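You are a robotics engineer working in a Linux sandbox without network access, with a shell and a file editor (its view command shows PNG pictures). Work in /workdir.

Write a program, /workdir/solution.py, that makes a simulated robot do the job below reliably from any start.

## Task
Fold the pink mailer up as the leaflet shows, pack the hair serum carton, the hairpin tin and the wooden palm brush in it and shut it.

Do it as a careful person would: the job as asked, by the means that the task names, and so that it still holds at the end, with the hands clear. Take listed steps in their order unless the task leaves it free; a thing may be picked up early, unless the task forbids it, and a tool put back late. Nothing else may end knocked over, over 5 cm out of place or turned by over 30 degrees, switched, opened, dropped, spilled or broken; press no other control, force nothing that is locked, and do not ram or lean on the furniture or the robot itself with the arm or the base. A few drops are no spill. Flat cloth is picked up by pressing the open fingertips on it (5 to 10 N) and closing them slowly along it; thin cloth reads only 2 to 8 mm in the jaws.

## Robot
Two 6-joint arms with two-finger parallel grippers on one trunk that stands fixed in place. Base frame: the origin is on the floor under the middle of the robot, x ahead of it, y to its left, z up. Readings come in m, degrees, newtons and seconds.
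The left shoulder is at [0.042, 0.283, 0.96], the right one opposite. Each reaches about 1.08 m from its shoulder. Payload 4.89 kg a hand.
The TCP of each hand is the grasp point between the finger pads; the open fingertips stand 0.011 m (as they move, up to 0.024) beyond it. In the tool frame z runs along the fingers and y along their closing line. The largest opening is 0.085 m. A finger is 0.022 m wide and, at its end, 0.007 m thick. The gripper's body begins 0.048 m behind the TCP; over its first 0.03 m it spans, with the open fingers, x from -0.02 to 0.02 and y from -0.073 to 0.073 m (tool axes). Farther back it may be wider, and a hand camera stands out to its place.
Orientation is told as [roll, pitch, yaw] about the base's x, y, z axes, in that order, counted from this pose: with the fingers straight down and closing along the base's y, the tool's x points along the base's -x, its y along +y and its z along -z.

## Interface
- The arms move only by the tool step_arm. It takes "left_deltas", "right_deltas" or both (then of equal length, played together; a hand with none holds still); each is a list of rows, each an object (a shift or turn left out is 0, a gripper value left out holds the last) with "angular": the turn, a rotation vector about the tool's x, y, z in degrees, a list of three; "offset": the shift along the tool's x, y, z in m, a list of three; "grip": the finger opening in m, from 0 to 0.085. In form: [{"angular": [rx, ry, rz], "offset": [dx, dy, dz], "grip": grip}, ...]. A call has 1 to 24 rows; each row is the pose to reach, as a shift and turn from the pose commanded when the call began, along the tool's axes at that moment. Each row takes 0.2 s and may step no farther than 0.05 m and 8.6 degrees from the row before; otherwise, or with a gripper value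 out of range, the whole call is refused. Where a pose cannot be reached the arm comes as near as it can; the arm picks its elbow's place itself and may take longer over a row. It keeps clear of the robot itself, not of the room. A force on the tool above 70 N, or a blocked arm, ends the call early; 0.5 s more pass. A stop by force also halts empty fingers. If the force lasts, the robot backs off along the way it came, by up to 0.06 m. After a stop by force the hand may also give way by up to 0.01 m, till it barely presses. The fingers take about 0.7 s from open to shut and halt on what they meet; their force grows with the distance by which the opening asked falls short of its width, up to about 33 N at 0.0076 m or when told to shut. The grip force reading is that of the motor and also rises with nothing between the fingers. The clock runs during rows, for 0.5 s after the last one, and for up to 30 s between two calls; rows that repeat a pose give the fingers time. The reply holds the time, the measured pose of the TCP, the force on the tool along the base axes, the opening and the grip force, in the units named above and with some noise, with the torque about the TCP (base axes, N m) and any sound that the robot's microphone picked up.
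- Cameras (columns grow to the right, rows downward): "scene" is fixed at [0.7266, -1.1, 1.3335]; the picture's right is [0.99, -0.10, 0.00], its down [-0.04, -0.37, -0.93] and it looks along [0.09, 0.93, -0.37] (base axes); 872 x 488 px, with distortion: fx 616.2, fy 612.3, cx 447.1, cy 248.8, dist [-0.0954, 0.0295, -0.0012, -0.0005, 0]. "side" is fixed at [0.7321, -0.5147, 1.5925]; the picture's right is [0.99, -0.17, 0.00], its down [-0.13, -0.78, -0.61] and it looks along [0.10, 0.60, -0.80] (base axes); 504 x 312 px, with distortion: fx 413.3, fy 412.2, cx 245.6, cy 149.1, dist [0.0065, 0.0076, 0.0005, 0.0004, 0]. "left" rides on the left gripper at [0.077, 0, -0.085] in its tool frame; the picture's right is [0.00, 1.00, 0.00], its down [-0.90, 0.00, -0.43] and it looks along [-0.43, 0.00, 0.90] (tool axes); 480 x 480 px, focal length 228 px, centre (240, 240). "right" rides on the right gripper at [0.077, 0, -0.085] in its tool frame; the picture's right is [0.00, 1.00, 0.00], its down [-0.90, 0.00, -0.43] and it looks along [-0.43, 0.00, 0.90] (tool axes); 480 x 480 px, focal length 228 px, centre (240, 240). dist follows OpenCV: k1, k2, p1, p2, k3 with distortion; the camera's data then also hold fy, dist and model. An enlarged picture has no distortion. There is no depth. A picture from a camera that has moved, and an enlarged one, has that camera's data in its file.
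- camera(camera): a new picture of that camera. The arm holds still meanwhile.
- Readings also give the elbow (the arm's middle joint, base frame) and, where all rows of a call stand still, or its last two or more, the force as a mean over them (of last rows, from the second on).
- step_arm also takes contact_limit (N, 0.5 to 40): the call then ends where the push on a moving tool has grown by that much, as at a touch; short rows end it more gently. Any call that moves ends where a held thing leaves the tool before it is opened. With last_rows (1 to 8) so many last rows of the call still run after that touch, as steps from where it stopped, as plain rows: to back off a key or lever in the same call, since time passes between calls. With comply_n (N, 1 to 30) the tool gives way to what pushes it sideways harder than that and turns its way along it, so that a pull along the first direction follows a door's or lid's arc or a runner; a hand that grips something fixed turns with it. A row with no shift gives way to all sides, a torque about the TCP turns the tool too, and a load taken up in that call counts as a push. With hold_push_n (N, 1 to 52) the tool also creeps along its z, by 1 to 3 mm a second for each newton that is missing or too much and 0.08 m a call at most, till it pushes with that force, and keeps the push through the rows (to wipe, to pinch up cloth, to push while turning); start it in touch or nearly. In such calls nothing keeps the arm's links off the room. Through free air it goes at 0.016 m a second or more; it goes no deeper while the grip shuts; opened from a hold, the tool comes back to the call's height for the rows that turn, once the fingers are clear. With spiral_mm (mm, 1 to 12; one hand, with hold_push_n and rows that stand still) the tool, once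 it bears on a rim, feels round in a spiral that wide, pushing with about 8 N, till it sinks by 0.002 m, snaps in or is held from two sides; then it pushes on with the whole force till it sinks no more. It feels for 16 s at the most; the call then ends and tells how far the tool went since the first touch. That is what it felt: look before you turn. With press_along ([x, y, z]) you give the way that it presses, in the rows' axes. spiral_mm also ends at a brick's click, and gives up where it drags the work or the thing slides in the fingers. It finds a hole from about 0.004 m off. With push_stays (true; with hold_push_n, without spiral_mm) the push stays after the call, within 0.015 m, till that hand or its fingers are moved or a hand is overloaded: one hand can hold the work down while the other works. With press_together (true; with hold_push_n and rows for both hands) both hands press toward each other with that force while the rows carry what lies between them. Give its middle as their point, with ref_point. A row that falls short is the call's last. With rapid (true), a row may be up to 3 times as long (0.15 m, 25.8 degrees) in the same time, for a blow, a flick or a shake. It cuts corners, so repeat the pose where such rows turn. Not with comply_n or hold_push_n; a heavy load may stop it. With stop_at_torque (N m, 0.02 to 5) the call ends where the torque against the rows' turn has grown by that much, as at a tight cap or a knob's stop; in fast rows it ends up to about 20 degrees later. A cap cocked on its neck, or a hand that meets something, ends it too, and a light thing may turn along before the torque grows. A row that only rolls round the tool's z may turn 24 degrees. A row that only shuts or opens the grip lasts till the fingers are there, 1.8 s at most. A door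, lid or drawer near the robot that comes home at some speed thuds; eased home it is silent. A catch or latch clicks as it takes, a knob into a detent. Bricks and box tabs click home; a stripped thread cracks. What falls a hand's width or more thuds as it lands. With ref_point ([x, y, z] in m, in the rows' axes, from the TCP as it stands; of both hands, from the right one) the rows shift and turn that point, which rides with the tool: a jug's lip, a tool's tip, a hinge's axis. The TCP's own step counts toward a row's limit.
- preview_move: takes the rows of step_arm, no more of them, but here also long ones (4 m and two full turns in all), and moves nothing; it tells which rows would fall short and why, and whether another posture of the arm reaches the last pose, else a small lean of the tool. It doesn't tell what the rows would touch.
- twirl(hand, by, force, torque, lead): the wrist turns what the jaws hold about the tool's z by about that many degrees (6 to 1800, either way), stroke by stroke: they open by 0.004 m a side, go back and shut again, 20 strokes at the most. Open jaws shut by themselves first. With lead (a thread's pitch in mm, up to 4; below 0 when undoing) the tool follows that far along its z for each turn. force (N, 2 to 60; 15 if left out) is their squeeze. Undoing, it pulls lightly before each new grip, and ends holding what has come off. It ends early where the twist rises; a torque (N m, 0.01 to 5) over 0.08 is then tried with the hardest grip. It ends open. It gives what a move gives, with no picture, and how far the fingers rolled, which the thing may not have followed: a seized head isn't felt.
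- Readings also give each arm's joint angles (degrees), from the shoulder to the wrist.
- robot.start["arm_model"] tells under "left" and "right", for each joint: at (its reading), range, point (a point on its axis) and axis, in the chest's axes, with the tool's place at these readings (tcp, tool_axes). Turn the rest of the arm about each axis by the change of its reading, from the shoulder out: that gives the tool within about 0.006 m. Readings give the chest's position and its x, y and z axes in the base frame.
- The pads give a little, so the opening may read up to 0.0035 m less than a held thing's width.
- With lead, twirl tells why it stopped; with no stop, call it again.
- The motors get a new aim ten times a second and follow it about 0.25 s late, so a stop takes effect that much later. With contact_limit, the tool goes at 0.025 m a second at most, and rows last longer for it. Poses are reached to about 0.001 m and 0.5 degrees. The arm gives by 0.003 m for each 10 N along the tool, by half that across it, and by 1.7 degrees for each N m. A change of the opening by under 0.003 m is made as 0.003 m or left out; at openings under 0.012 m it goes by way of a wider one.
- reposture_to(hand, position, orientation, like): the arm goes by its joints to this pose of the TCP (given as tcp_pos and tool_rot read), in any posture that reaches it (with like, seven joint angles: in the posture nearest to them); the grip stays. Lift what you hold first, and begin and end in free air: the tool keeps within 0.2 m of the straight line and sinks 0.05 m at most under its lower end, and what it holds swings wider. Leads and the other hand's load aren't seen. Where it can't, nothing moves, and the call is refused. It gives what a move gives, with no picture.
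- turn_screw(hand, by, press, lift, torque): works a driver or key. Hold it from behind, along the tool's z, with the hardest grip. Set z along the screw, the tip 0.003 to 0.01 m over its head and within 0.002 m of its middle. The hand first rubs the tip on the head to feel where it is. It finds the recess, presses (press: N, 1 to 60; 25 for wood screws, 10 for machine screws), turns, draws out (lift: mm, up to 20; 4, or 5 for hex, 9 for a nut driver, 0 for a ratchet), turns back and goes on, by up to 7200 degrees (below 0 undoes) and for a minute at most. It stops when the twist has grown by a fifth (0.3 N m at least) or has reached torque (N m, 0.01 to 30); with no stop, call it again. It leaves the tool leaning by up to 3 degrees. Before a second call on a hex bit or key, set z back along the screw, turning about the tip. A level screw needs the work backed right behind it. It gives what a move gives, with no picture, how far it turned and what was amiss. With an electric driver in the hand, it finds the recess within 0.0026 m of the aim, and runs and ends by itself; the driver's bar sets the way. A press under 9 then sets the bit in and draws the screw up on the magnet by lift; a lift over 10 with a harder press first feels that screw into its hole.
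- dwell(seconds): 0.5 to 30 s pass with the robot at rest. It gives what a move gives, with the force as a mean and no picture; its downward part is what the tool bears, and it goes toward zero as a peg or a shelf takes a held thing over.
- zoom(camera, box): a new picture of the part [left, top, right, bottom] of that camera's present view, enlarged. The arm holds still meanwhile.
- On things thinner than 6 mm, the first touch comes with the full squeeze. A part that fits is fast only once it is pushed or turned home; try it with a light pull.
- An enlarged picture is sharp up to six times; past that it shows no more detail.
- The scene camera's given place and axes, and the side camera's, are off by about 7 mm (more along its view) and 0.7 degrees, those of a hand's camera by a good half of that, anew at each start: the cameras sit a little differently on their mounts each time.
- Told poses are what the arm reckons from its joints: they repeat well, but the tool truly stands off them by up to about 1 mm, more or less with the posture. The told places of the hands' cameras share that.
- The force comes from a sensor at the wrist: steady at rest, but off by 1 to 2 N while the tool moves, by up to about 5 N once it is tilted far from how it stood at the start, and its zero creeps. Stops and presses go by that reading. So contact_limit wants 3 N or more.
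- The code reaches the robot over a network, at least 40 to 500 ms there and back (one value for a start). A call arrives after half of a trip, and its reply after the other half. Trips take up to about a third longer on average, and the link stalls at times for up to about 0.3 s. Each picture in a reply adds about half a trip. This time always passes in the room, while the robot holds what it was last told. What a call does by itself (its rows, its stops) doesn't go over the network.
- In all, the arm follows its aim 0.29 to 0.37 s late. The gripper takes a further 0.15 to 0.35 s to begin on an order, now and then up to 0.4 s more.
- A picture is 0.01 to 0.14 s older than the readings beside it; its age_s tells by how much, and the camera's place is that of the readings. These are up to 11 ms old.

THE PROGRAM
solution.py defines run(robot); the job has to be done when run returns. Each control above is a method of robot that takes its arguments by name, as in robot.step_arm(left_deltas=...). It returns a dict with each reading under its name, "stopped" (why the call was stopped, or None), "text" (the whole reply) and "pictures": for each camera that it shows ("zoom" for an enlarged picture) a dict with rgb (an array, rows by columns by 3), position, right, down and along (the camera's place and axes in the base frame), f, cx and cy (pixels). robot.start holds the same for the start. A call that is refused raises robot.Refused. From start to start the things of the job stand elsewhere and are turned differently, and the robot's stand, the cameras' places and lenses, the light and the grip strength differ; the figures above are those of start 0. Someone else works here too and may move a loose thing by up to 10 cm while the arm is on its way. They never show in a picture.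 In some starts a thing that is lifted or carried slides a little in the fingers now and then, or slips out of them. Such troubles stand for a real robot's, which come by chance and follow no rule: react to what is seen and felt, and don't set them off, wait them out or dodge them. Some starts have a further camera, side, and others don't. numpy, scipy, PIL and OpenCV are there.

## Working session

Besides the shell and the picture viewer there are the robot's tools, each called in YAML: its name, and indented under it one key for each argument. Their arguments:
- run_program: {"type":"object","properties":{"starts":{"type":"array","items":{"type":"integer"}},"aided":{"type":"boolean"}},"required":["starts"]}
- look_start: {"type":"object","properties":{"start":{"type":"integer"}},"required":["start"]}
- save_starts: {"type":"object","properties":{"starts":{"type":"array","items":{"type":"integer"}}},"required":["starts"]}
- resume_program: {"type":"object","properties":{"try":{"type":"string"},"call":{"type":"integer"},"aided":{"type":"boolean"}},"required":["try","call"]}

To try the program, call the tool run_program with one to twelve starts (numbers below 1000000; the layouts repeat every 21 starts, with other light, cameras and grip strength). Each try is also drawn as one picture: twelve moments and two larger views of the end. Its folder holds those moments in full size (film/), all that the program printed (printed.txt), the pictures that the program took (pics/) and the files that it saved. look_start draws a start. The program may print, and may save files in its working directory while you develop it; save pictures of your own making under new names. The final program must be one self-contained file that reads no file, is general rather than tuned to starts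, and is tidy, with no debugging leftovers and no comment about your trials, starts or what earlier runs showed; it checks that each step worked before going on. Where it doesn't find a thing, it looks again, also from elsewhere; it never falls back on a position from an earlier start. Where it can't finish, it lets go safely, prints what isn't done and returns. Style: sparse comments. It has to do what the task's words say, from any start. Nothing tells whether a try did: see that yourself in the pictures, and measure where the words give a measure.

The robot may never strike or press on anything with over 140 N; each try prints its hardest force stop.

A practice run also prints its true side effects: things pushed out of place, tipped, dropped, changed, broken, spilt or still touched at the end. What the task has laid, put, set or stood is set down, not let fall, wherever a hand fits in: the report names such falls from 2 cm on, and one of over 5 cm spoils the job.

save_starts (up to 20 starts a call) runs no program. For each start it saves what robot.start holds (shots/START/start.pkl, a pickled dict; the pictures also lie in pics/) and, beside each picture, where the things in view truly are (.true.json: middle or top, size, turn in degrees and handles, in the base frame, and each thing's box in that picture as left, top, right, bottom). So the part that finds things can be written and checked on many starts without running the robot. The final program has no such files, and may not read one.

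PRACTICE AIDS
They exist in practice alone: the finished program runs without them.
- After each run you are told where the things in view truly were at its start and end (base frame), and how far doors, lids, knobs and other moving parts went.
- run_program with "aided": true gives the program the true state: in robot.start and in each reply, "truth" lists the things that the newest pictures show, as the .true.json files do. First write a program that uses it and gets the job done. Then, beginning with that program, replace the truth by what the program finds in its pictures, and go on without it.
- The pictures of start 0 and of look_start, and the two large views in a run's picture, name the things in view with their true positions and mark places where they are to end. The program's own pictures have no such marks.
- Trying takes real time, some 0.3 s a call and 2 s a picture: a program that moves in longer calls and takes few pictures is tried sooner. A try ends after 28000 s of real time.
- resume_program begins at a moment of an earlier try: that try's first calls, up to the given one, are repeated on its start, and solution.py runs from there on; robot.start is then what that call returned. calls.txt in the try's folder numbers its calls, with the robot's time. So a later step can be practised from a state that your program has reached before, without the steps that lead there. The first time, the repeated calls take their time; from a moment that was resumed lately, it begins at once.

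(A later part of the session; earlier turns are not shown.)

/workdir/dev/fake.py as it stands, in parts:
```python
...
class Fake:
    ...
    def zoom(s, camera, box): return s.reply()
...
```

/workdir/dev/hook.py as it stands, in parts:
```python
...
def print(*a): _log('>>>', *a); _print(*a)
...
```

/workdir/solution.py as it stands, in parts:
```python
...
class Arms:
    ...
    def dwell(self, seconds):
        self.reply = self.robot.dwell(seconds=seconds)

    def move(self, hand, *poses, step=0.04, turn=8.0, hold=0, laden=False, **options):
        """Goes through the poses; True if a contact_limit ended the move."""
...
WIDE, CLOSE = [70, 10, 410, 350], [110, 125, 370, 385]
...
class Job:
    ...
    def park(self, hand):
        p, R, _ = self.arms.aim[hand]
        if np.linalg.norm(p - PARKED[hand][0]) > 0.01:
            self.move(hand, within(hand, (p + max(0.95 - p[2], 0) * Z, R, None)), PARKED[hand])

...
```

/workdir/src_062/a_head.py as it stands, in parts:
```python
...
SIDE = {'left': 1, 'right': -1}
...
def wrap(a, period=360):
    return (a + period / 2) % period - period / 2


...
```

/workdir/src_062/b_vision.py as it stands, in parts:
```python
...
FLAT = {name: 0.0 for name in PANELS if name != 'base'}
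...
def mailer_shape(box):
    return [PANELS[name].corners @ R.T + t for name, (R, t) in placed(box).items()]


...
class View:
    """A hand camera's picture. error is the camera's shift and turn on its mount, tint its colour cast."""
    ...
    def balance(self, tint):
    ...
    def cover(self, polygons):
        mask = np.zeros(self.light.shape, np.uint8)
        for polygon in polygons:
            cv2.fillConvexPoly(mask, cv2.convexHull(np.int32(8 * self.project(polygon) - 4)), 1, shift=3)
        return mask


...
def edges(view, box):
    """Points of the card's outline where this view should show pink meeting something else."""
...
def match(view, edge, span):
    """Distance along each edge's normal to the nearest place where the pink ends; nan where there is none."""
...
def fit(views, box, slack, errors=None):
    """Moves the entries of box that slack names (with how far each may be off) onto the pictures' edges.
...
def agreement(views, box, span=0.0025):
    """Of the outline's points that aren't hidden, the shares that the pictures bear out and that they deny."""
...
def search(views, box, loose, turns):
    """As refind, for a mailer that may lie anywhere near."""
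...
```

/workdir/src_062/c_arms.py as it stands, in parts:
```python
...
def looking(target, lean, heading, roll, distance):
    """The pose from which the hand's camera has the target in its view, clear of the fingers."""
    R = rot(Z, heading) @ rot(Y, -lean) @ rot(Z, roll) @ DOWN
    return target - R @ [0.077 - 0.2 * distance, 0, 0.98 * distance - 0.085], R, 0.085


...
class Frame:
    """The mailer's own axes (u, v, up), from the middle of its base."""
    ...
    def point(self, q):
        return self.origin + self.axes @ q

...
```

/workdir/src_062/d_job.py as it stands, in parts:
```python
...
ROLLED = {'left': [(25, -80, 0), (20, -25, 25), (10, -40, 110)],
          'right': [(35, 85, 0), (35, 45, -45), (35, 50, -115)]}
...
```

View /workdir/runs/063_start210/film.png

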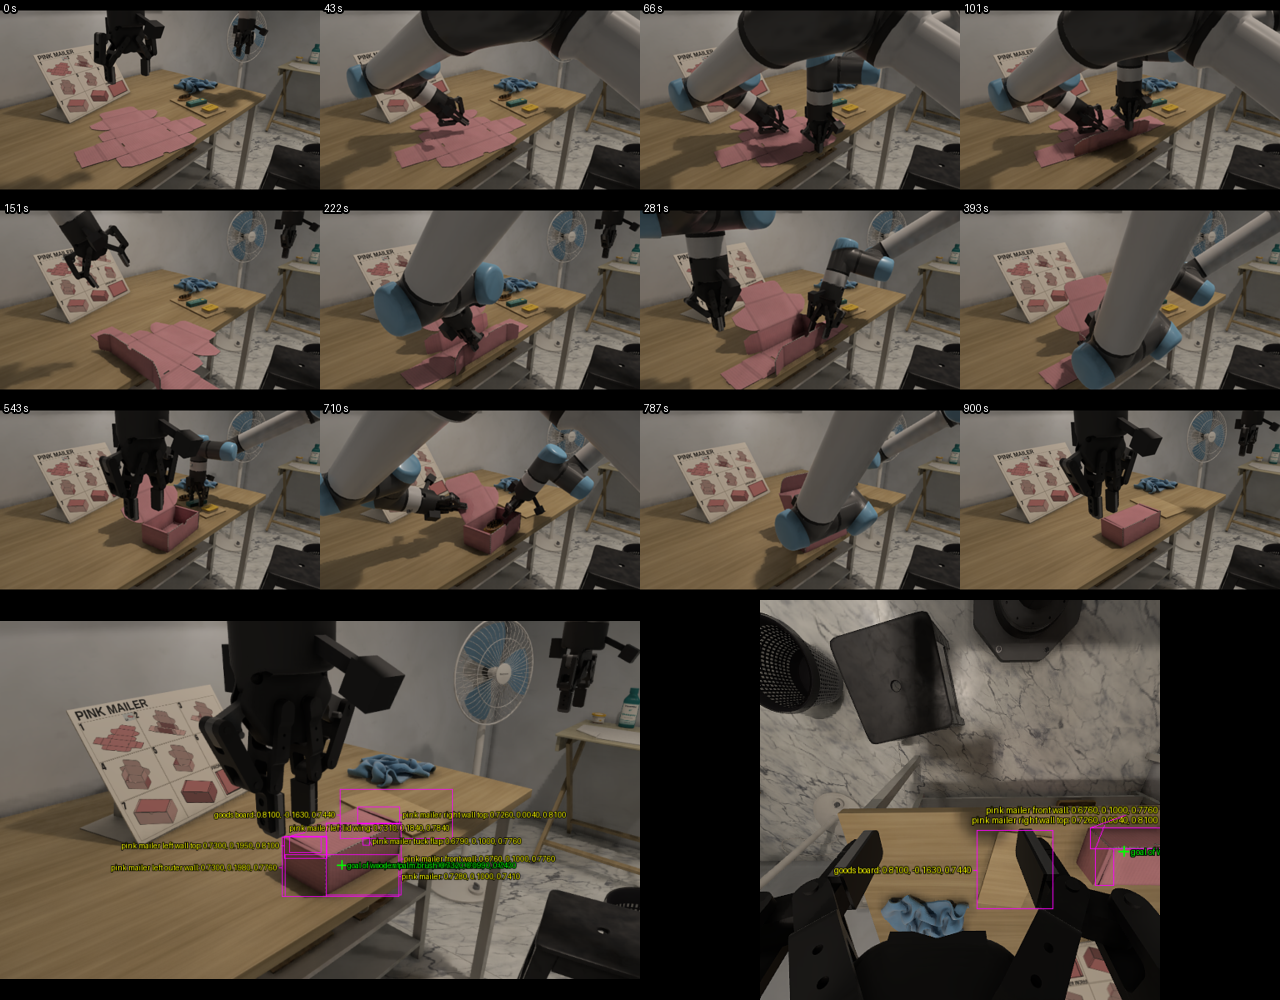

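```bash
cd /workdir; ls runs/063_start208/film runs/063_start208/pics | head -40; head -50 runs/063_start208/calls.txt | cut -c1-150; cat src/a_head.py
```

```text
runs/063_start208/film:
00_0s.png
01_43s.png
02_71s.png
03_111s.png
04_146s.png
05_211s.png
06_268s.png
07_376s.png
08_467s.png
09_641s.png
10_751s.png
11_874s.png

runs/063_start208/pics:
000_left.json
000_left.png
000_right.json
000_right.png
000_scene.json
000_scene.png
000_side.json
000_side.png
004_zoom.json
004_zoom.png
006_zoom.json
006_zoom.png
009_zoom.json
009_zoom.png
011_zoom.json
011_zoom.png
015_zoom.json
015_zoom.png
018_zoom.json
018_zoom.png
020_zoom.json
020_zoom.png
023_zoom.json
023_zoom.png
027_zoom.json
1 1.9 s step_arm
2 5.1 s step_arm
3 5.2 s zoom
4 8.2 s step_arm
5 8.3 s zoom
6 11.6 s step_arm
7 11.7 s zoom
8 15.9 s step_arm
9 16.0 s zoom
10 19.2 s step_arm
11 23.5 s step_arm
12 23.5 s zoom
13 27.7 s step_arm
14 27.8 s zoom
15 30.6 s step_arm
16 30.7 s zoom
17 35.1 s step_arm
18 35.2 s zoom
19 39.8 s step_arm
20 42.9 s step_arm
21 43.0 s zoom
22 46.0 s step_arm
23 46.0 s zoom
24 49.5 s step_arm
25 49.5 s zoom
26 53.8 s step_arm
27 53.8 s zoom
28 57.2 s step_arm
29 60.5 s step_arm
30 60.6 s zoom
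31 63.8 s step_arm
32 63.9 s zoom
33 66.7 s step_arm
34 66.8 s zoom
35 71.2 s step_arm
36 71.3 s zoom
37 75.4 s step_arm
38 79.2 s step_arm
39 82.9 s step_arm
40 83.0 s zoom
41 84.0 s step_arm
42 87.0 s step_arm
43 87.0 s zoom
44 89.4 s step_arm
45 91.1 s step_arm
46 92.1 s step_arm
47 94.0 s step_arm
48 95.9 s step_arm
49 97.1 s step_arm
50 98.2 s step_arm
"""Folds the pink mailer, packs the carton, the tin and the brush in it, and shuts it."""
import cv2
import numpy as np
from scipy.ndimage import map_coordinates
from scipy.spatial.transform import Rotation

X, Y, Z = np.eye(3)
DOWN = np.diag([-1.0, 1.0, -1.0])
SIDE = {'left': 1, 'right': -1}
OTHER = {'left': 'right', 'right': 'left'}
TABLE = 0.74
CARD = 0.003


class Setback(Exception):
    """A step went wrong in a way that may be worth another try."""


class GiveUp(Exception):
    """The job can't go on."""


def unit(v):
    return np.asarray(v, float) / np.linalg.norm(v)


def rot(axis, degrees):
    return cv2.Rodrigues(unit(axis) * np.radians(degrees))[0]


def sind(a):
    return np.sin(np.radians(a))


def cosd(a):
    return np.cos(np.radians(a))


def wrap(a, period=360):
    return (a + period / 2) % period - period / 2


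def lerp(x, xs, values):
    return np.array([np.interp(x, xs, column) for column in np.array(values, float).T])


def tool(z, y):
    z = unit(z)
    y = unit(y - z * (y @ z))
    return np.column_stack([np.cross(y, z), y, z])
```

```bash
cd /workdir && cat src/b_vision.py
```

```text
# ---- The mailer's shape. On the flat blank u runs from the front wall toward the lid, v to the left.

def oblong(u0, u1, v0, v1):
    return [(u0, v0), (u1, v0), (u1, v1), (u0, v1)]


class Panel:
    """A convex piece of the blank; its first corner lies on the crease that joins it to its parent."""

    def __init__(self, parent, outward, outline):
        self.parent = parent
        self.corners = np.column_stack([outline, np.zeros(len(outline))])
        self.axis = np.cross([*outward, 0], Z)
        sides = np.roll(self.corners, -1, 0) - self.corners
        lengths = np.linalg.norm(sides, axis=1)
        self.normals = np.cross(sides, Z) / lengths[:, None] * np.sign(np.cross(sides[0], sides[1])[2])
        self.offsets = (self.normals * self.corners).sum(1)
        spots = [(i, d / n) for i, n in enumerate(lengths) for d in np.arange(0.004, n - 0.003, 0.005)]
        self.rim = np.array([self.corners[i] + k * sides[i] for i, k in spots])
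        self.out = self.normals[[i for i, _ in spots]]
        self.crease = np.zeros(len(spots), bool)

    def holds(self, points):
        return (points @ self.normals.T < self.offsets).all(-1)


def blank():
    tuck = [(0.2205, 0.082), (0.265, 0.082), (0.2775, 0.0768), (0.2825, 0.064)]
    ear = np.array([(0.054, 0.095), (0.117, 0.095), (0.117, 0.118), (0.102, 0.1415), (0.054, 0.1415)])
    wing = [(0.122, 0.087), (0.214, 0.087), (0.19, 0.146), (0.166, 0.146), (0.145, 0.133), (0.128, 0.111)]
    inner = [(-0.0487, 0.174), (0.0487, 0.174), (0.0455, 0.24), (-0.0455, 0.24)]
    panels = {'base': Panel(None, (1, 0), oblong(-0.0515, 0.0515, -0.098, 0.098)),
              'front': Panel('base', (-1, 0), oblong(-0.0515, -0.12, -0.095, 0.095)),
              'back': Panel('base', (1, 0), oblong(0.0515, 0.121, -0.095, 0.095)),
              'lid': Panel('back', (1, 0), oblong(0.121, 0.2205, -0.087, 0.087)),
              'tuck': Panel('lid', (1, 0), tuck + [(u, -v) for u, v in tuck[::-1]])}
    for side, s in SIDE.items():
        for name, parent, outline in (('front ear', 'front', ear * (-1, 1)), ('back ear', 'back', ear),
                                      ('wing', 'lid', wing),
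                                      ('outer', 'base', oblong(-0.0525, 0.0525, 0.098, 0.167)),
                                      ('top', side + ' outer', oblong(-0.0525, 0.0525, 0.167, 0.174)),
                                      ('inner', side + ' top', inner)):
            panels[f'{side} {name}'] = Panel(parent, (0, s), np.array(outline) * (1, s))
    for panel in panels.values():
        if panel.parent:
            for a, b in ((panel, panels[panel.parent]), (panels[panel.parent], panel)):
                a.crease |= b.holds(a.rim + 0.001 * a.out)
    return panels


PANELS = blank()
FLAT = {name: 0.0 for name in PANELS if name != 'base'}


def placed(box):
    """Turn and shift of each panel into the base frame; box holds x, y, yaw and each crease's angle."""
    places = {'base': (rot(Z, box['yaw']), np.array([box['x'], box['y'], TABLE + CARD / 2]))}
    for name, panel in PANELS.items():
        if panel.parent:
            R, t = places[panel.parent]
            Q = rot(panel.axis, box[name])
            places[name] = (R @ Q, t + R @ (panel.corners[0] - Q @ panel.corners[0]))
    return places


def mailer_shape(box):
    return [PANELS[name].corners @ R.T + t for name, (R, t) in placed(box).items()]


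def first_hit(places, eye, points):
    """How far along the rays from eye to points (1 at the points) the card is first met."""
    nearest = np.full(len(points), np.inf)
    for name, (R, t) in places.items():
        start, rays = (eye - t) @ R, (points - eye) @ R
        k = -start[2] / np.where(np.abs(rays[:, 2]) < 1e-9, 1e-9, rays[:, 2])
        hit = (k > 0) & PANELS[name].holds(start + k[:, None] * rays)
        nearest[hit] = np.minimum(nearest[hit], k[hit])
    return nearest


# ---- Seeing.

def sample(image, pixels):
    return map_coordinates(image, [pixels[..., 1] - 0.5, pixels[..., 0] - 0.5], order=1, cval=np.nan)


def ramp(value, low, high):
    return np.clip((value - low) / (high - low), 0, 1)


def disc(size):
    return cv2.getStructuringElement(cv2.MORPH_ELLIPSE, (size, size))


class View:
    """A hand camera's picture. error is the camera's shift and turn on its mount, tint its colour cast."""

    def __init__(self, picture, camera, error, tint):
        self.camera = camera
        self.f, self.centre = picture['f'], np.array([picture['cx'], picture['cy']])
        self.told = np.array(picture['position']), np.array([picture[k] for k in ('right', 'down', 'along')]).T
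        self.correct(error)
        self.rgb = cv2.GaussianBlur(picture['rgb'].astype(np.float32), (0, 0), 0.8)
        self.balance(tint)

    def correct(self, error):
        position, axes = self.told
        self.eye, self.axes = position + axes @ error[:3], axes @ cv2.Rodrigues(error[3:])[0]

    def balance(self, tint):
        r, g, b = np.log(self.rgb + 10).transpose(2, 0, 1)
        red, blue, light = r - g - tint[0], b - g - tint[1], self.rgb.max(2)
        self.red, self.blue, self.light = red, blue, light
        self.pink = 2 * ramp(red + 0.6 * blue, -0.05, 0.33) * ramp(blue, -0.4, -0.25) - 1
        pink = ramp(self.pink, 0, 0.5)
        teal = ramp(-red, 0.15, 0.3) * ramp(-blue, -0.18, -0.1)
        yellow = ramp(-blue - red, 0.22, 0.32) * ramp(-blue, 0.36, 0.44) * ramp(red, -0.05, 0.02)
        spots = cv2.morphologyEx(r, cv2.MORPH_BLACKHAT, disc(11))
        bristles = cv2.morphologyEx(ramp(spots, 0.2, 0.35), cv2.MORPH_CLOSE, disc(21))
        bristles *= ramp(cv2.blur(red, (15, 15)), 0.06, 0.12) * ramp(-cv2.blur(blue, (15, 15)), 0.08, 0.15)
        brown = np.maximum(ramp(red, 0.17, 0.25) * ramp(-blue, 0.22, 0.32), bristles)
        brown *= 1 - cv2.morphologyEx(yellow, cv2.MORPH_CLOSE, disc(15)) * ramp(-red, -0.28, -0.2)
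        wood = ramp(-blue, 0.12, 0.2) * ramp(-self.pink, 0, 0.5)
        rest = np.maximum(np.maximum(wood, pink), 0.2 * (light > 70))
        self.evidence = {name: colour - (1 - colour) * rest
                         for name, colour in (('mailer', pink), ('carton', teal), ('tin', yellow), ('brush', brown))}

    def project(self, points):
        q = (points - self.eye) @ self.axes
        return self.centre + self.f * q[..., :2] / np.maximum(q[..., 2:], 0.01)

    def cover(self, polygons):
        mask = np.zeros(self.light.shape, np.uint8)
        for polygon in polygons:
            cv2.fillConvexPoly(mask, cv2.convexHull(np.int32(8 * self.project(polygon) - 4)), 1, shift=3)
        return mask


def overlap(views, thing, polygons):
    """Pixels that speak for the thing, less those that speak against it, within its outline."""
    total = 0.0
    for view in views:
        mask = view.cover(polygons)
        total += cv2.mean(view.evidence[thing], mask)[0] * cv2.countNonZero(mask)
    return total


def climb(score, state, steps, rounds=3):
    """Pattern search over the entries of state that steps names; the steps halve in each round."""
    best = score(state)
    for scale in 0.5 ** np.arange(rounds):
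        for _ in range(12):
            before = best
            for key, step in steps.items():
                for sign in (1, -1):
                    trial = {**state, key: state[key] + sign * scale * step}
                    value = score(trial)
                    if value > best:
                        state, best = trial, value
                        break
            if best == before:
                break
    return state


def edges(view, box):
    """Points of the card's outline where this view should show pink meeting something else."""
    places, parts = placed(box), []
    for index, (name, panel) in enumerate(PANELS.items()):
        R, t = places[name]
        rays = panel.rim - (view.eye - t) @ R
        rays /= np.linalg.norm(rays, axis=1, keepdims=True)
        along = np.cross(Z, panel.out)
        across = np.cross(along, rays)
        across *= np.sign((across * panel.out).sum(1, keepdims=True)) / np.linalg.norm(across, axis=1, keepdims=True)
        rim = panel.rim + CARD / 2 * np.where(panel.crease[:, None], across, -np.sign(rays[:, 2:]) * Z)
        cut = ~panel.crease & ((rays * panel.out).sum(1) < -0.6)
        part = (np.full(len(rim), index), rim, rim @ R.T + t, across @ R.T, along @ R.T, cut)
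        parts.append([column[np.abs(rays[:, 2]) > 0.15] for column in part])
    index, local, points, outward, tangent, cut = map(np.concatenate, zip(*parts))
    distance = np.linalg.norm(points - view.eye, axis=1)
    beyond = first_hit(places, view.eye, points + 0.005 * outward)
    pixels = view.project(points)
    keep = ((first_hit(places, view.eye, points) > 1 - 0.002 / distance)
            & (np.isinf(beyond) | cut & (beyond > 1 + 0.01 / distance))
            & ((pixels > 3) & (pixels < np.array(view.light.shape[::-1]) - 3)).all(1))
    points, pixels = points[keep], pixels[keep]
    normal = (view.project(points + 0.001 * tangent[keep]) - pixels) @ [[0, 1], [-1, 0]]
    normal /= np.linalg.norm(normal, axis=1, keepdims=True)
    normal *= 1000 * (normal * (view.project(points + 0.001 * outward[keep]) - pixels)).sum(1, keepdims=True)
    return {'index': index[keep], 'local': local[keep], 'pixels': pixels, 'normal': normal}


def match(view, edge, span):
    """Distance along each edge's normal to the nearest place where the pink ends; nan where there is none."""
    steps = np.arange(-span - 0.002, span + 0.0021, 0.0004)
    profile = sample(view.pink, edge['pixels'][:, None] + edge['normal'][:, None] * steps[:, None])
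    here, after = profile[:, 5:-5], profile[:, 6:-4]
    ends = (here > 0) & (after <= 0) & (profile[:, :-10] > 0.4) & (np.minimum(profile[:, 8:-2], profile[:, 10:]) < -0.2)
    found = np.where(ends, steps[5:-5] + 0.0004 * here / np.maximum(here - after, 1e-6), np.inf)
    best = found[np.arange(len(found)), np.abs(found).argmin(1)]
    return np.where(np.isfinite(best), best, np.nan)


def fit(views, box, slack, errors=None):
    """Moves the entries of box that slack names (with how far each may be off) onto the pictures' edges.
    With errors, a dict by camera, the cameras' mounting errors are fitted too."""
    keys, cameras = list(slack), list(errors or ())
    sigma = np.array([slack[k] for k in keys] + ([0.004] * 3 + [0.008] * 3) * len(cameras))
    prior = np.concatenate([[box[k] for k in keys], np.zeros(6 * len(cameras))])

    def unpack(z):
        values = prior + sigma * z
        for camera, error in zip(cameras, values[len(keys):].reshape(-1, 6)):
            errors[camera] = error
            for view in views:
                if view.camera == camera:
                    view.correct(error)
        return {**box, **dict(zip(keys, values))}

    def misses(z):
        R, t = map(np.array, zip(*placed(unpack(z)).values()))
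        out = []
        for view, edge, shift in pairs:
            pixels = view.project((R[edge['index']] @ edge['local'][..., None])[..., 0] + t[edge['index']])
            out.append(((pixels - edge['pixels']) * edge['normal']).sum(1) / (edge['normal'] ** 2).sum(1) - shift)
        return np.concatenate(out)

    z = np.zeros(len(sigma))
    for span in (0.012, 0.008, 0.005, 0.003, 0.002):
        now, pairs = unpack(z), []
        for view in views:
            edge = edges(view, now)
            shift = match(view, edge, span)
            found = ~np.isnan(shift)
            pairs.append((view, {k: v[found] for k, v in edge.items()}, shift[found]))
        miss = misses(z)
        J = np.column_stack([(misses(z + 1e-3 * d) - miss) / 1e-3 for d in np.eye(len(z))])
        step = np.zeros(len(z))
        for _ in range(6):
            weight = 0.003 ** -2 / (1 + ((miss + J @ step) / (span / 3)) ** 2)
            step = -np.linalg.solve(J.T * weight @ J + np.eye(len(z)), J.T * weight @ miss + z)
        z += step
    return unpack(z)


def agreement(views, box, span=0.0025):
    """Of the outline's points that aren't hidden, the shares that the pictures bear out and that they deny."""
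    good = bad = 0
    for view in views:
        edge = edges(view, box)
        found = ~np.isnan(match(view, edge, span))
        inside = sample(view.evidence['mailer'], edge['pixels'] - 0.004 * edge['normal'])
        good += found.sum()
        bad += (~found & (np.abs(inside) > 0.5)).sum()
    return good / (good + bad + 10), bad / (good + bad + 10)


def refind(views, box, loose):
    """The mailer's place and its loose creases, starting from what was expected."""
    steps = {'x': 0.008, 'y': 0.008, 'yaw': 4, **{name: 12 for name in loose}}

    def score(state):
        strayed = sum(abs(state[k] - box[k]) / steps[k] for k in steps)
        overbent = sum(max(0, -70 - state[k], state[k] - (95 if k == 'lid' else 140)) for k in loose)
        return overlap(views, 'mailer', mailer_shape(state)) - 20 * strayed - 1000 * overbent

    return fit(views, climb(score, box, steps), {'x': 0.005, 'y': 0.005, 'yaw': 2, **{name: 8 for name in loose}})


def search(views, box, loose, turns):
    """As refind, for a mailer that may lie anywhere near."""
    def score(state):
        return overlap(views, 'mailer', mailer_shape(state))

    shifts = (-0.1, -0.05, 0, 0.05, 0.1)
    starts = [max(({**box, 'x': box['x'] + dx, 'y': box['y'] + dy, 'yaw': box['yaw'] + turn}
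                   for dx in shifts for dy in shifts), key=score) for turn in turns]
    starts = sorted(starts, key=score)[-4:]
    best = max((climb(score, start, {'x': 0.024, 'y': 0.024, 'yaw': 10}) for start in starts), key=score)
    return refind(views, best, loose)


# ---- The goods.

class Good:
    """coloured: the heights between which it shows its colour; hold: the fingertips' height above its foot."""

    def __init__(self, length, width, height, corner, coloured, hold):
        self.length, self.width, self.height, self.hold = length, width, height, hold
        rim = [((length / 2 - corner[0]) * np.sign(cosd(a)) + corner[0] * cosd(a),
                (width / 2 - corner[1]) * np.sign(sind(a)) + corner[1] * sind(a)) for a in np.arange(5, 360, 10)]
        self.points = np.array([(u, v, z) for v, u in rim for z in coloured])


GOODS = {'carton': Good(0.1, 0.034, 0.018, (0, 0), (0, 0.018), 0.009),
         'tin': Good(0.071, 0.046, 0.016, (0.008, 0.008), (0.013, 0.016), 0.005),
         'brush': Good(0.087, 0.046, 0.018, (0.0435, 0.023), (0.001, 0.009), 0.0015)}


def good_shape(name, item):
    return [GOODS[name].points @ rot(Z, item['yaw']).T + [item['x'], item['y'], item['z']]]


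def spot_good(view, name, foot):
    """The best place for this good on a level at height foot, and how much of it shows its colour there."""
    def score(item):
        return overlap([view], name, good_shape(name, item))

    scale = view.f / (view.eye[2] - foot)
    glow = cv2.GaussianBlur(np.maximum(view.evidence[name], 0), (0, 0), 0.02 * scale)
    row, column = np.unravel_index(glow.argmax(), glow.shape)
    ray = view.axes @ [*(np.array([column, row]) + 0.5 - view.centre) / view.f, 1]
    x, y, _ = view.eye + ray * (foot + 0.01 - view.eye[2]) / min(ray[2], -0.1)
    starts = [{'x': x, 'y': y, 'z': foot, 'yaw': yaw} for yaw in (-60, 0, 60)]
    item = max((climb(score, start, {'x': 0.008, 'y': 0.008, 'yaw': 16}, 5) for start in starts), key=score)
    share = score(item) / max(cv2.countNonZero(view.cover(good_shape(name, item))), 200)
    return {**item, 'yaw': wrap(item['yaw'], 180)}, share
```

```bash
cd /workdir && python3 - <<'EOF'
import glob,cv2,numpy as np
f=sorted(glob.glob('runs/063_start208/pics/*_zoom.png'))[:16]
print([x[-12:-9] for x in f])
im=[cv2.resize(cv2.imread(x),(300,300)) for x in f]
cv2.imwrite('/tmp/m.png',np.vstack([np.hstack(im[i:i+4]) for i in range(0,16,4)]))
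EOF
```

```text
['004', '006', '009', '011', '015', '018', '020', '023', '027', '029', '032', '034', '038', '041', '043', '046']
```

View /tmp/m.png

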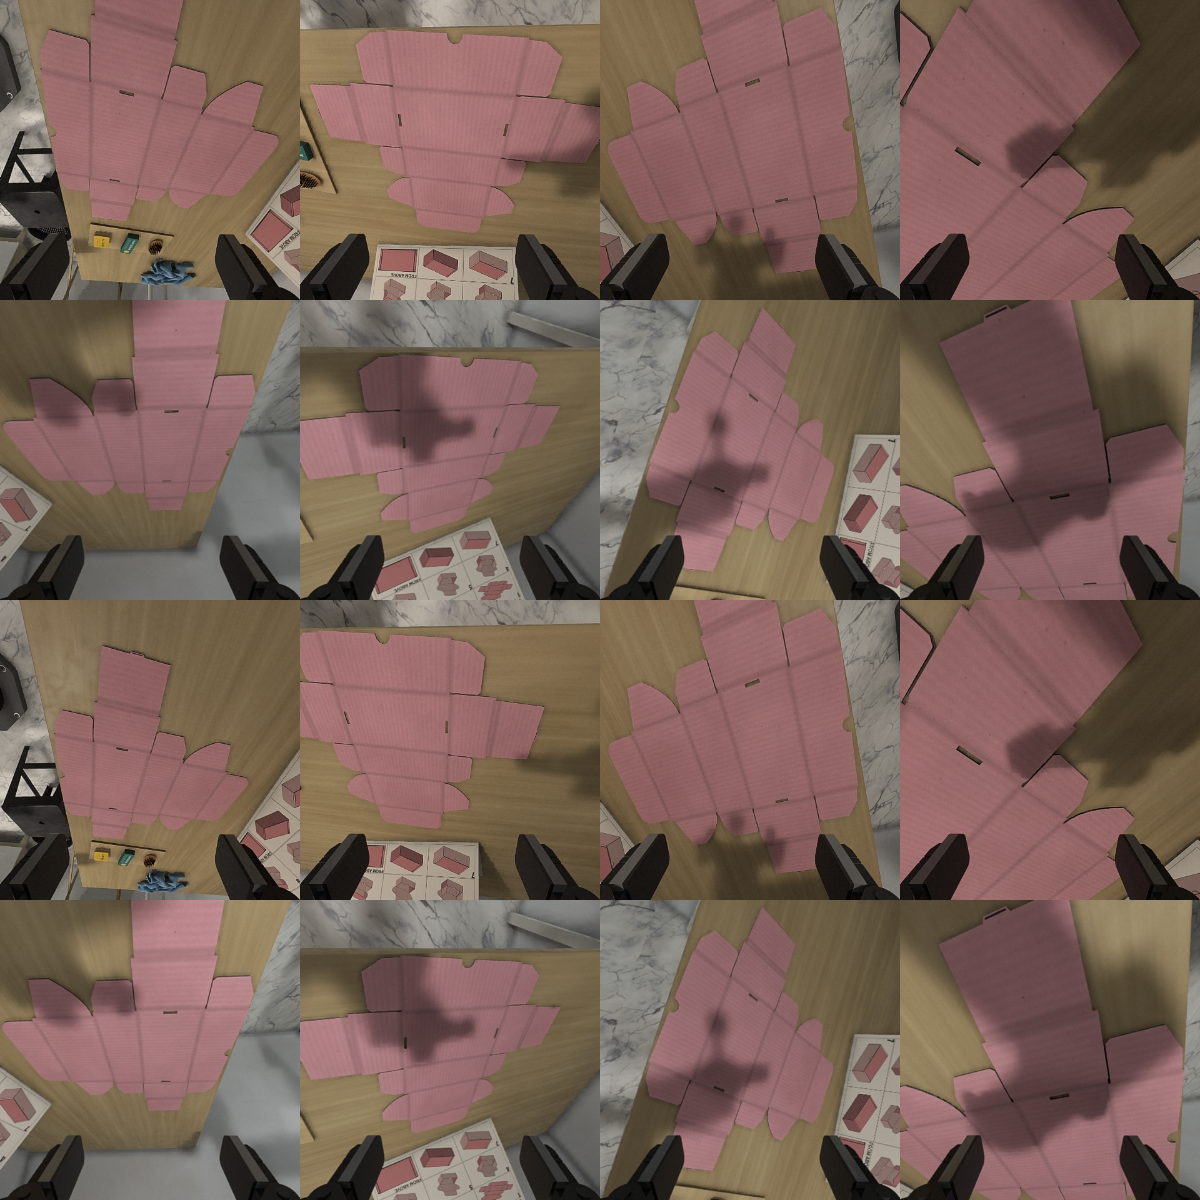

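```bash
cd /workdir && cat > dev/surv.py <<'EOF'
import sys,glob,json,cv2,numpy as np
sys.path.insert(0,'/workdir')
ns={}
exec(''.join(open(f).read() for f in sorted(glob.glob('/workdir/src/*.py'))),ns)
globals().update(ns)
def load(f):
    j=json.load(open(f[:-4]+'.json')); j['rgb']=cv2.imread(f)[...,::-1].copy(); return j
def one(a):
    d,off=a
    fs=sorted(glob.glob(d+'/pics/*_zoom.png'))[off:off+8]
    views=[View(load(f),'left' if i<4 else 'right',np.zeros(6),np.zeros(2)) for i,f in enumerate(fs)]
    box=search(views[:2],{**FLAT,'x':.76,'y':.18,'yaw':0.},(),range(-180,180,20))
    tints={}
    for hand in SIDE:
        own=[v for v in views if v.camera==hand]
        card=[(v.cover(mailer_shape(box))>0)&(v.light>70) for v in own]
        col=np.concatenate([np.column_stack([v.red[k],v.blue[k]]) for v,k in zip(own,card)])
        tints[hand]=np.median(col,axis=0)-(0.31,0.02)
        for v in own: v.balance(tints[hand])
    errors={h:np.zeros(6) for h in SIDE}
    box=fit(views,box,{'x':.02,'y':.02,'yaw':5},errors)
    if len(sys.argv)>2 and sys.argv[-1]=='pic':
        cv2.imwrite('/tmp/m.png',np.vstack([np.hstack([cv2.resize(np.uint8((v.pink+1)*127),(300,300)) for v in views[i:i+4]]) for i in (0,4)]))
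    return f"{d[5:]}+{off} "+' '.join(f'{agreement([v],box)[0]:.2f}' for v in views)+' tints '+str(np.round(np.concatenate(list(tints.values())),2))+' err '+str(np.round([[np.linalg.norm(e[:3])*1000,np.degrees(np.linalg.norm(e[3:]))] for e in errors.values()],1).ravel())
if __name__=='__main__':
    from multiprocessing import Pool
    jobs=[(d,0) for d in sorted(glob.glob(sys.argv[1]))]
    if len(sys.argv)>2 and sys.argv[2].isdigit(): jobs=[(d,int(sys.argv[2])) for d,_ in jobs]
    with Pool(4) as p:
        for r in p.imap(one,jobs): print(r)
EOF
python3 dev/surv.py 'runs/063_*'; python3 dev/surv.py runs/063_start208 8;  python3 dev/surv.py runs/063_start208 0 pic
```

```text
063_start200+0 0.92 0.94 0.94 0.68 0.93 0.94 0.93 0.86 tints [-0.01  0.04 -0.01  0.02] err [2.2 0.4 6.  0.3]
063_start201+0 0.93 0.93 0.94 0.89 0.93 0.93 0.95 0.84 tints [ 0.01 -0.01  0.   -0.  ] err [9.7 0.7 7.  0.4]
063_start202+0 0.93 0.94 0.94 0.87 0.95 0.94 0.94 0.90 tints [-0.   -0.   -0.    0.02] err [4.4 0.1 3.9 0.2]
063_start203+0 0.93 0.95 0.95 0.90 0.95 0.95 0.96 0.89 tints [-0.    0.03  0.03  0.04] err [4.1 0.4 3.  0.3]
063_start204+0 0.94 0.95 0.92 0.83 0.93 0.93 0.95 0.81 tints [ 0.06 -0.01  0.08 -0.03] err [6.3 0.2 4.1 0.3]
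063_start205+0 0.89 0.94 0.94 0.89 0.93 0.92 0.94 0.84 tints [-0.04  0.04 -0.02  0.03] err [4.9 0.2 3.9 0.6]
063_start206+0 0.91 0.93 0.94 0.86 0.94 0.94 0.94 0.86 tints [ 0.02 -0.05  0.02 -0.06] err [12.9  0.1  6.5  0.5]
063_start207+0 0.88 0.94 0.95 0.62 0.95 0.96 0.94 0.88 tints [-0.01  0.06 -0.04  0.07] err [4.3 0.1 4.7 0.6]
063_start208+0 0.93 0.93 0.93 0.59 0.93 0.93 0.93 0.87 tints [ 0.04 -0.02  0.    0.01] err [6.6 0.4 3.7 0.4]
063_start209+0 0.89 0.93 0.93 0.88 0.94 0.95 0.95 0.86 tints [-0.    0.02  0.01 -0.  ] err [8.6 0.5 6.2 0.2]
063_start210+0 0.94 0.93 0.93 0.90 0.93 0.94 0.95 0.85 tints [ 0.03 -0.01  0.03  0.02] err [2.2 0.4 7.3 0.4]
063_start208+8 0.89 0.93 0.92 0.80 0.93 0.93 0.92 0.88 tints [ 0.04 -0.02  0.    0.01] err [6.6 0.4 3.6 0.4]
063_start208+0 0.93 0.93 0.93 0.59 0.93 0.93 0.93 0.87 tints [ 0.04 -0.02  0.    0.01] err [6.6 0.4 3.7 0.4]
```

View /tmp/m.png

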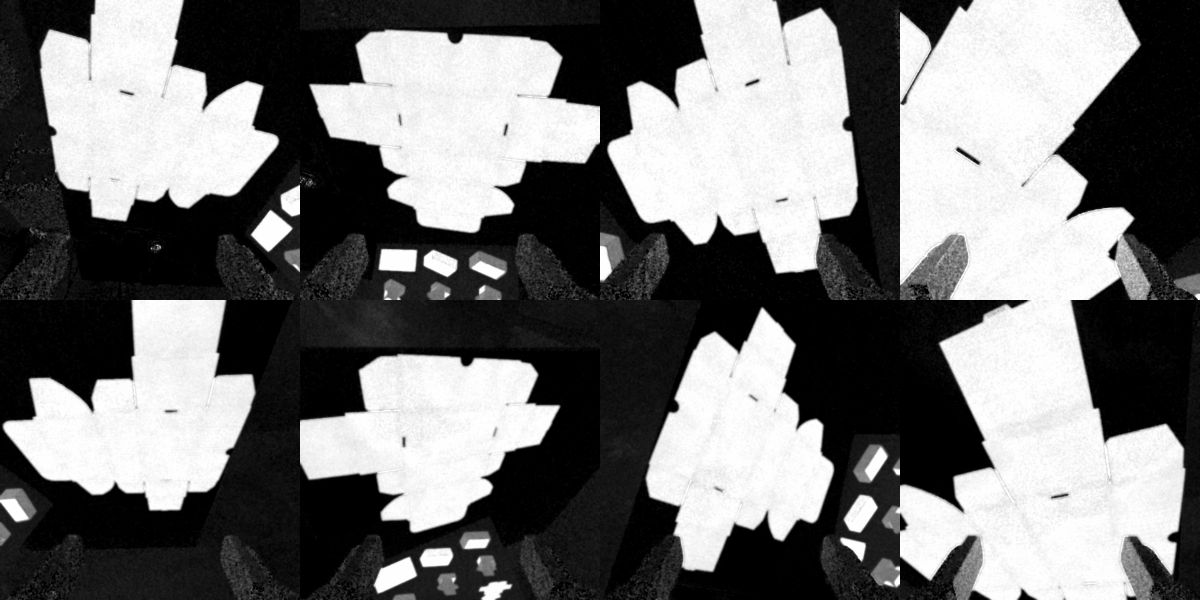

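```bash
cd /workdir && cat > /tmp/ov.py <<'EOF'
import sys; sys.argv=['x']
exec(open('/workdir/dev/surv.py').read().split("def one")[0])
out=[]
for d,off in (('runs/063_start208',0),('runs/063_start208',8),('runs/063_start207',0)):
    fs=sorted(glob.glob(d+'/pics/*_zoom.png'))[off:off+8]
    views=[View(load(f),'left' if i<4 else 'right',np.zeros(6),np.zeros(2)) for i,f in enumerate(fs)]
    box=search(views[:2],{**FLAT,'x':.76,'y':.18,'yaw':0.},(),range(-180,180,20))
    errors={h:np.zeros(6) for h in SIDE}
    box=fit(views,box,{'x':.02,'y':.02,'yaw':5},errors)
    v=views[3]; e=edges(v,box); m=match(v,e,0.0025); m2=match(v,e,0.008)
    im=cv2.imread(fs[3]); 
    for p,k,k2 in zip(e['pixels'],m,m2): cv2.circle(im,tuple(np.int32(p)),3,(0,255,0) if np.isfinite(k) else (0,255,255) if np.isfinite(k2) else (0,0,255),-1)
    print(np.round(m2*1000,1)[np.isfinite(m2)][::3], json.load(open(fs[3][:-4]+'.json')).get('age_s'))
    out.append(cv2.resize(im,(500,500)))
cv2.imwrite('/tmp/m.png',np.hstack(out))
EOF
python3 /tmp/ov.py
```

```text
[ 4.   4.  -0.9 -1.  -0.9  3.7 -0.1  0.   0.6  3.6  3.6  3.5 -0.7 -0.
  0.6  3.5  3.8  2.6  2.4  2.1  0.4  0.3 -0.4 -0.1  0.1  0.2  0.2  1.7
  1.6] 0.026
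[ 3.   3.2 -0.9 -0.9 -1.1 -1.1  2.7 -0.8 -0.   2.5  2.6  2.5  0.6 -0.4
  0.   0.6  2.7  2.8  1.5  2.2  2.4  0.3  0.4 -0.5 -0.1  0.1  0.2  0.3
  0.7  0.8] 0.044
[ 4.4  4.2  4.4  1.9 -0.5 -0.8 -0.7  4.   0.1  0.3  0.9  4.   3.9  3.8
 -0.4  0.3  0.6  0.9  4.3  4.1  2.7  2.5  2.2  0.5  0.4 -0.4 -0.1  0.1
  0.2  0.2  2.1  2.1  2.1] 0.04
```

View /tmp/m.png

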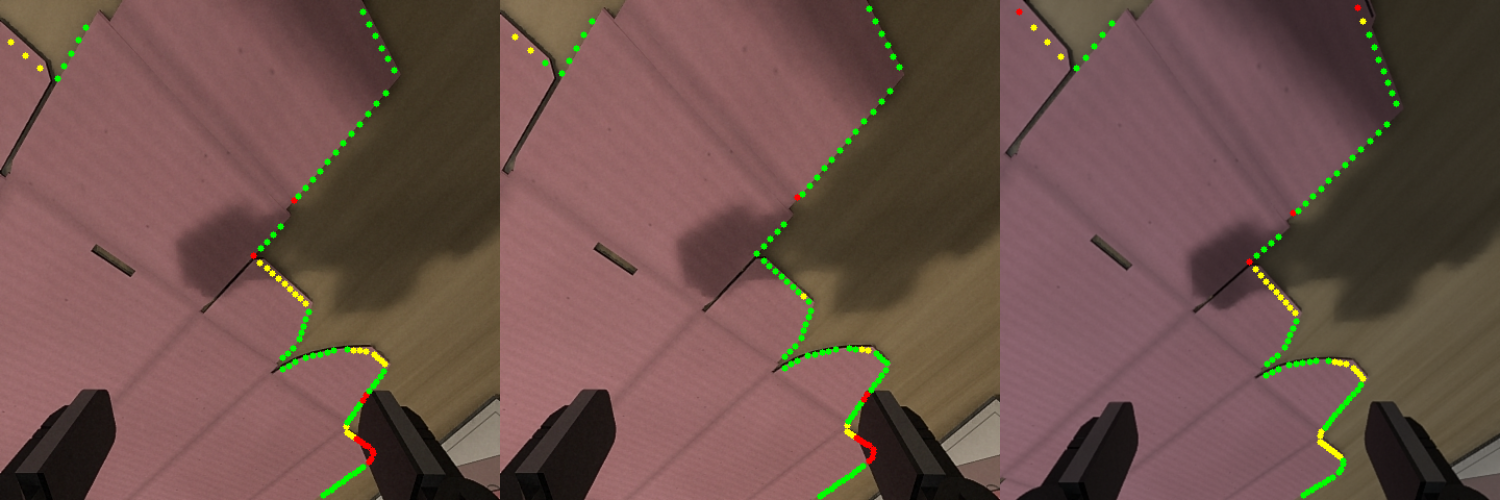

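```bash
cd /workdir && for r in runs/062_*; do echo $r $(grep '^drift' $r/all.txt | head -8 | awk '{print $(NF-1)"/"$NF}'); done; python3 dev/surv.py 'runs/062_*' | cut -c1-60;  python3 dev/surv.py 'runs/060_*' | cut -c1-60; for r in runs/063_*; do echo $r $(sed -n 8,9p $r/calls.txt | awk '{print $2}') $(python3 -c "import json;print(json.load(open('$r/pics/011_zoom.json')).get('age_s'))" 2>/dev/null); done; cat runs/063_start208/pics/011_zoom.json | tr -d ' \n'
```

```text
runs/062_start103 0.8/0.14 0.7/0.34 0.6/0.30 0.6/0.31 1.0/0.10 0.7/0.34 0.5/0.34 0.6/0.18
runs/062_start110 0.4/0.28 0.3/0.35 0.4/0.22 0.6/0.22 0.9/0.10 0.3/0.14 0.2/0.12 1.0/0.08
runs/062_start19 0.8/0.21 0.6/0.06 0.7/0.12 0.3/0.32 0.7/0.14 0.3/0.26 0.5/0.29 0.6/0.32
runs/062_start40 0.5/0.29 0.5/0.21 0.6/0.35 0.3/0.31 0.5/0.14 0.3/0.09 0.3/0.12 0.8/0.19
runs/062_start48 0.4/0.30 0.3/0.14 0.4/0.22 0.7/0.32 0.8/0.22 0.7/0.28 0.4/0.11 0.7/0.24
runs/062_start61 0.7/0.22 0.7/0.19 0.5/0.21 0.7/0.29 0.8/0.27 0.7/0.06 0.4/0.16 0.5/0.19
062_start103+0 0.94 0.94 0.92 0.87 0.93 0.94 0.94 0.80 tints
062_start110+0 0.94 0.93 0.95 0.86 0.93 0.94 0.95 0.79 tints
062_start19+0 0.93 0.93 0.92 0.87 0.93 0.93 0.94 0.82 tints 
062_start40+0 0.94 0.93 0.91 0.86 0.93 0.94 0.96 0.80 tints 
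062_start48+0 0.93 0.94 0.93 0.78 0.93 0.92 0.94 0.90 tints 
062_start61+0 0.94 0.93 0.93 0.84 0.93 0.94 0.94 0.85 tints 
060_start103+0 0.94 0.94 0.91 0.87 0.93 0.93 0.95 0.86 tints
060_start109+0 0.92 0.94 0.94 0.85 0.93 0.94 0.94 0.82 tints
060_start110+0 0.94 0.94 0.95 0.87 0.94 0.93 0.94 0.78 tints
060_start111+0 0.94 0.93 0.92 0.81 0.93 0.92 0.94 0.90 tints
060_start112+0 0.92 0.94 0.92 0.80 0.94 0.93 0.95 0.79 tints
060_start113+0 0.95 0.93 0.92 0.83 0.92 0.93 0.94 0.82 tints
060_start114+0 0.94 0.93 0.93 0.90 0.94 0.94 0.95 0.82 tints
060_start115+0 0.86 0.93 0.93 0.88 0.92 0.93 0.95 0.87 tints
060_start116+0 0.94 0.95 0.94 0.86 0.92 0.93 0.94 0.83 tints
060_start117+0 0.95 0.94 0.94 0.89 0.93 0.94 0.95 0.81 tints
runs/063_start200 16.1 16.3 0.037
runs/063_start201 17.8 18.1 0.038
runs/063_start202 16.1 16.2 0.02
runs/063_start203 15.9 16.0 0.11
runs/063_start204 17.8 18.0 0.021
runs/063_start205 17.9 18.2 0.048
runs/063_start206 16.5 16.6 0.031
runs/063_start207 15.7 15.8 0.04
runs/063_start208 15.9 16.0 0.026
runs/063_start209 16.1 16.2 0.024
runs/063_start210 16.6 16.7 0.014
{"position":[0.7395,0.3544,0.9133],"right":[0.7433,0.6403,0.1938],"down":[0.4497,-0.6927,0.5638],"along":[0.4952,-0.3319,-0.8028],"f":321.2,"cx":240.0,"cy":324.7,"age_s":0.026}
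```

```bash
cd /workdir && cat > /tmp/ov2.py <<'EOF'
import sys; sys.argv=['x']
exec(open('/workdir/dev/surv.py').read().split("def one")[0])
def one(d):
    fs=sorted(glob.glob(d+'/pics/*_zoom.png'))[:8]
    views=[View(load(f),'left' if i<4 else 'right',np.zeros(6),np.zeros(2)) for i,f in enumerate(fs)]
    box=search(views[:2],{**FLAT,'x':.76,'y':.18,'yaw':0.},(),range(-180,180,20))
    F=Frame(box['x'],box['y'],wrap(box['yaw']))
    s=d[-3:]
    for i,pose in ((2,looking(F.point([0.04,0,0]),*ROLLED['left'][2],0.34)),(3,looking(F.point([0.05,0.14,0]),15,0,-50,0.19)),(7,looking(F.point([0,-0.14,0]),15,50,20,0.19))):
        p,R,_=pose; eye=p+R@[0.077,0,-0.085]; A=R@np.array([[0,1,0],[-0.9,0,-0.43],[-0.43,0,0.9]]).T
        s+=f"  {np.round((views[i].told[0]-eye)*1000,1)} {np.degrees(np.arccos(np.clip(views[i].told[1][:,0]@A[:,0],-1,1))):.1f}"
    return s
from multiprocessing import Pool
with Pool(4) as p:
    for r in p.imap(one,sorted(glob.glob('runs/063_*'))): print(r)
EOF
python3 /tmp/ov2.py
```

```text
200  [ 0.4 -0.3  0.2] 0.0  [-0.2 -0.1 -0.8] 0.0  [-0.6  0.6 -0.5] 0.2
201  [-0.   1.8  0. ] 0.0  [ 0.5  1.4 -0.6] 0.0  [-1.6  1.  -0.1] 0.5
202  [ 0.4  1.  -0.2] 0.0  [ 0.3 -0.  -0.5] 0.0  [-0.   0.3 -0.5] 0.0
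203  [ 0.4 -0.  -0.2] 0.0  [ 0.2 -0.5  0.1] 0.6  [ 1.   1.  -0.7] 0.8
204  [ 0.9  0.6 -0.4] 0.7  [ 0.2  0.3 -0.3] 0.1  [-1.3  0.6 -0.8] 0.2
205  [-0.2  1.2 -0.3] 0.0  [-0.1  0.9 -0.5] 0.4  [-1.  -0.9 -0.4] 0.0
206  [ 0.3  0.  -0.9] 0.0  [-0.1 -0.3 -0.6] 0.5  [ 0.1  1.9 -0.6] 0.0
207  [ 0.4  0.8 -0.8] 0.4  [ 0.7  0.9 -0. ] 0.6  [-1.1  1.  -0. ] 0.7
208  [ 0.8  0.7 -0.5] 0.3  [ 0.8  1.2 -0.2] 0.0  [-1.   0.7 -1.2] 0.6
209  [ 0.9 -0.1 -0.6] 0.0  [ 0.9  0.1 -0.7] 0.0  [ 0.1  0.7 -0.7] 0.2
210  [ 0.7  0.3 -0.2] 0.0  [ 0.4  0.3 -0.9] 0.2  [-0.1  1.6 -0.7] 0.1
```

```bash
cd /workdir && cp solution.py final_063.py && cat src/*.py > solution.py && cat >> solution.py <<'EOF'


def run(robot):
    job = Job(robot)
    F = Frame(0.757, 0.189, -3)
    job.park('right')
    for k in range(3):
        job.move('left', looking(F.point([0.04, 0, 0]), *ROLLED['left'][2], 0.34), hold=1)
        job.move('left', looking(F.point([0.05, 0.14, 0]), 15, 0, -50, 0.19), hold=1)
        pics = [robot.zoom(camera='left', box=WIDE) for _ in range(4)]
        robot.dwell(seconds=2)
        pics.append(robot.zoom(camera='left', box=WIDE))
        g = [np.float32(View(p['pictures']['zoom'], 'left', np.zeros(6), np.zeros(2)).pink) for p in pics]
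        for p, a in zip(pics, g):
            z = p['pictures']['zoom']
            W = np.eye(2, 3, dtype=np.float32)
            cv2.findTransformECC(g[-1][:380], a[:380], W, cv2.MOTION_EUCLIDEAN)
            print(k, z.get('age_s'), np.round(np.array(z['position']) * 1000, 1), np.round(W @ [240, 240, 1] - 240, 1), round(float(np.degrees(W[1, 0])), 2))
EOF
```

```text
(no output)
```

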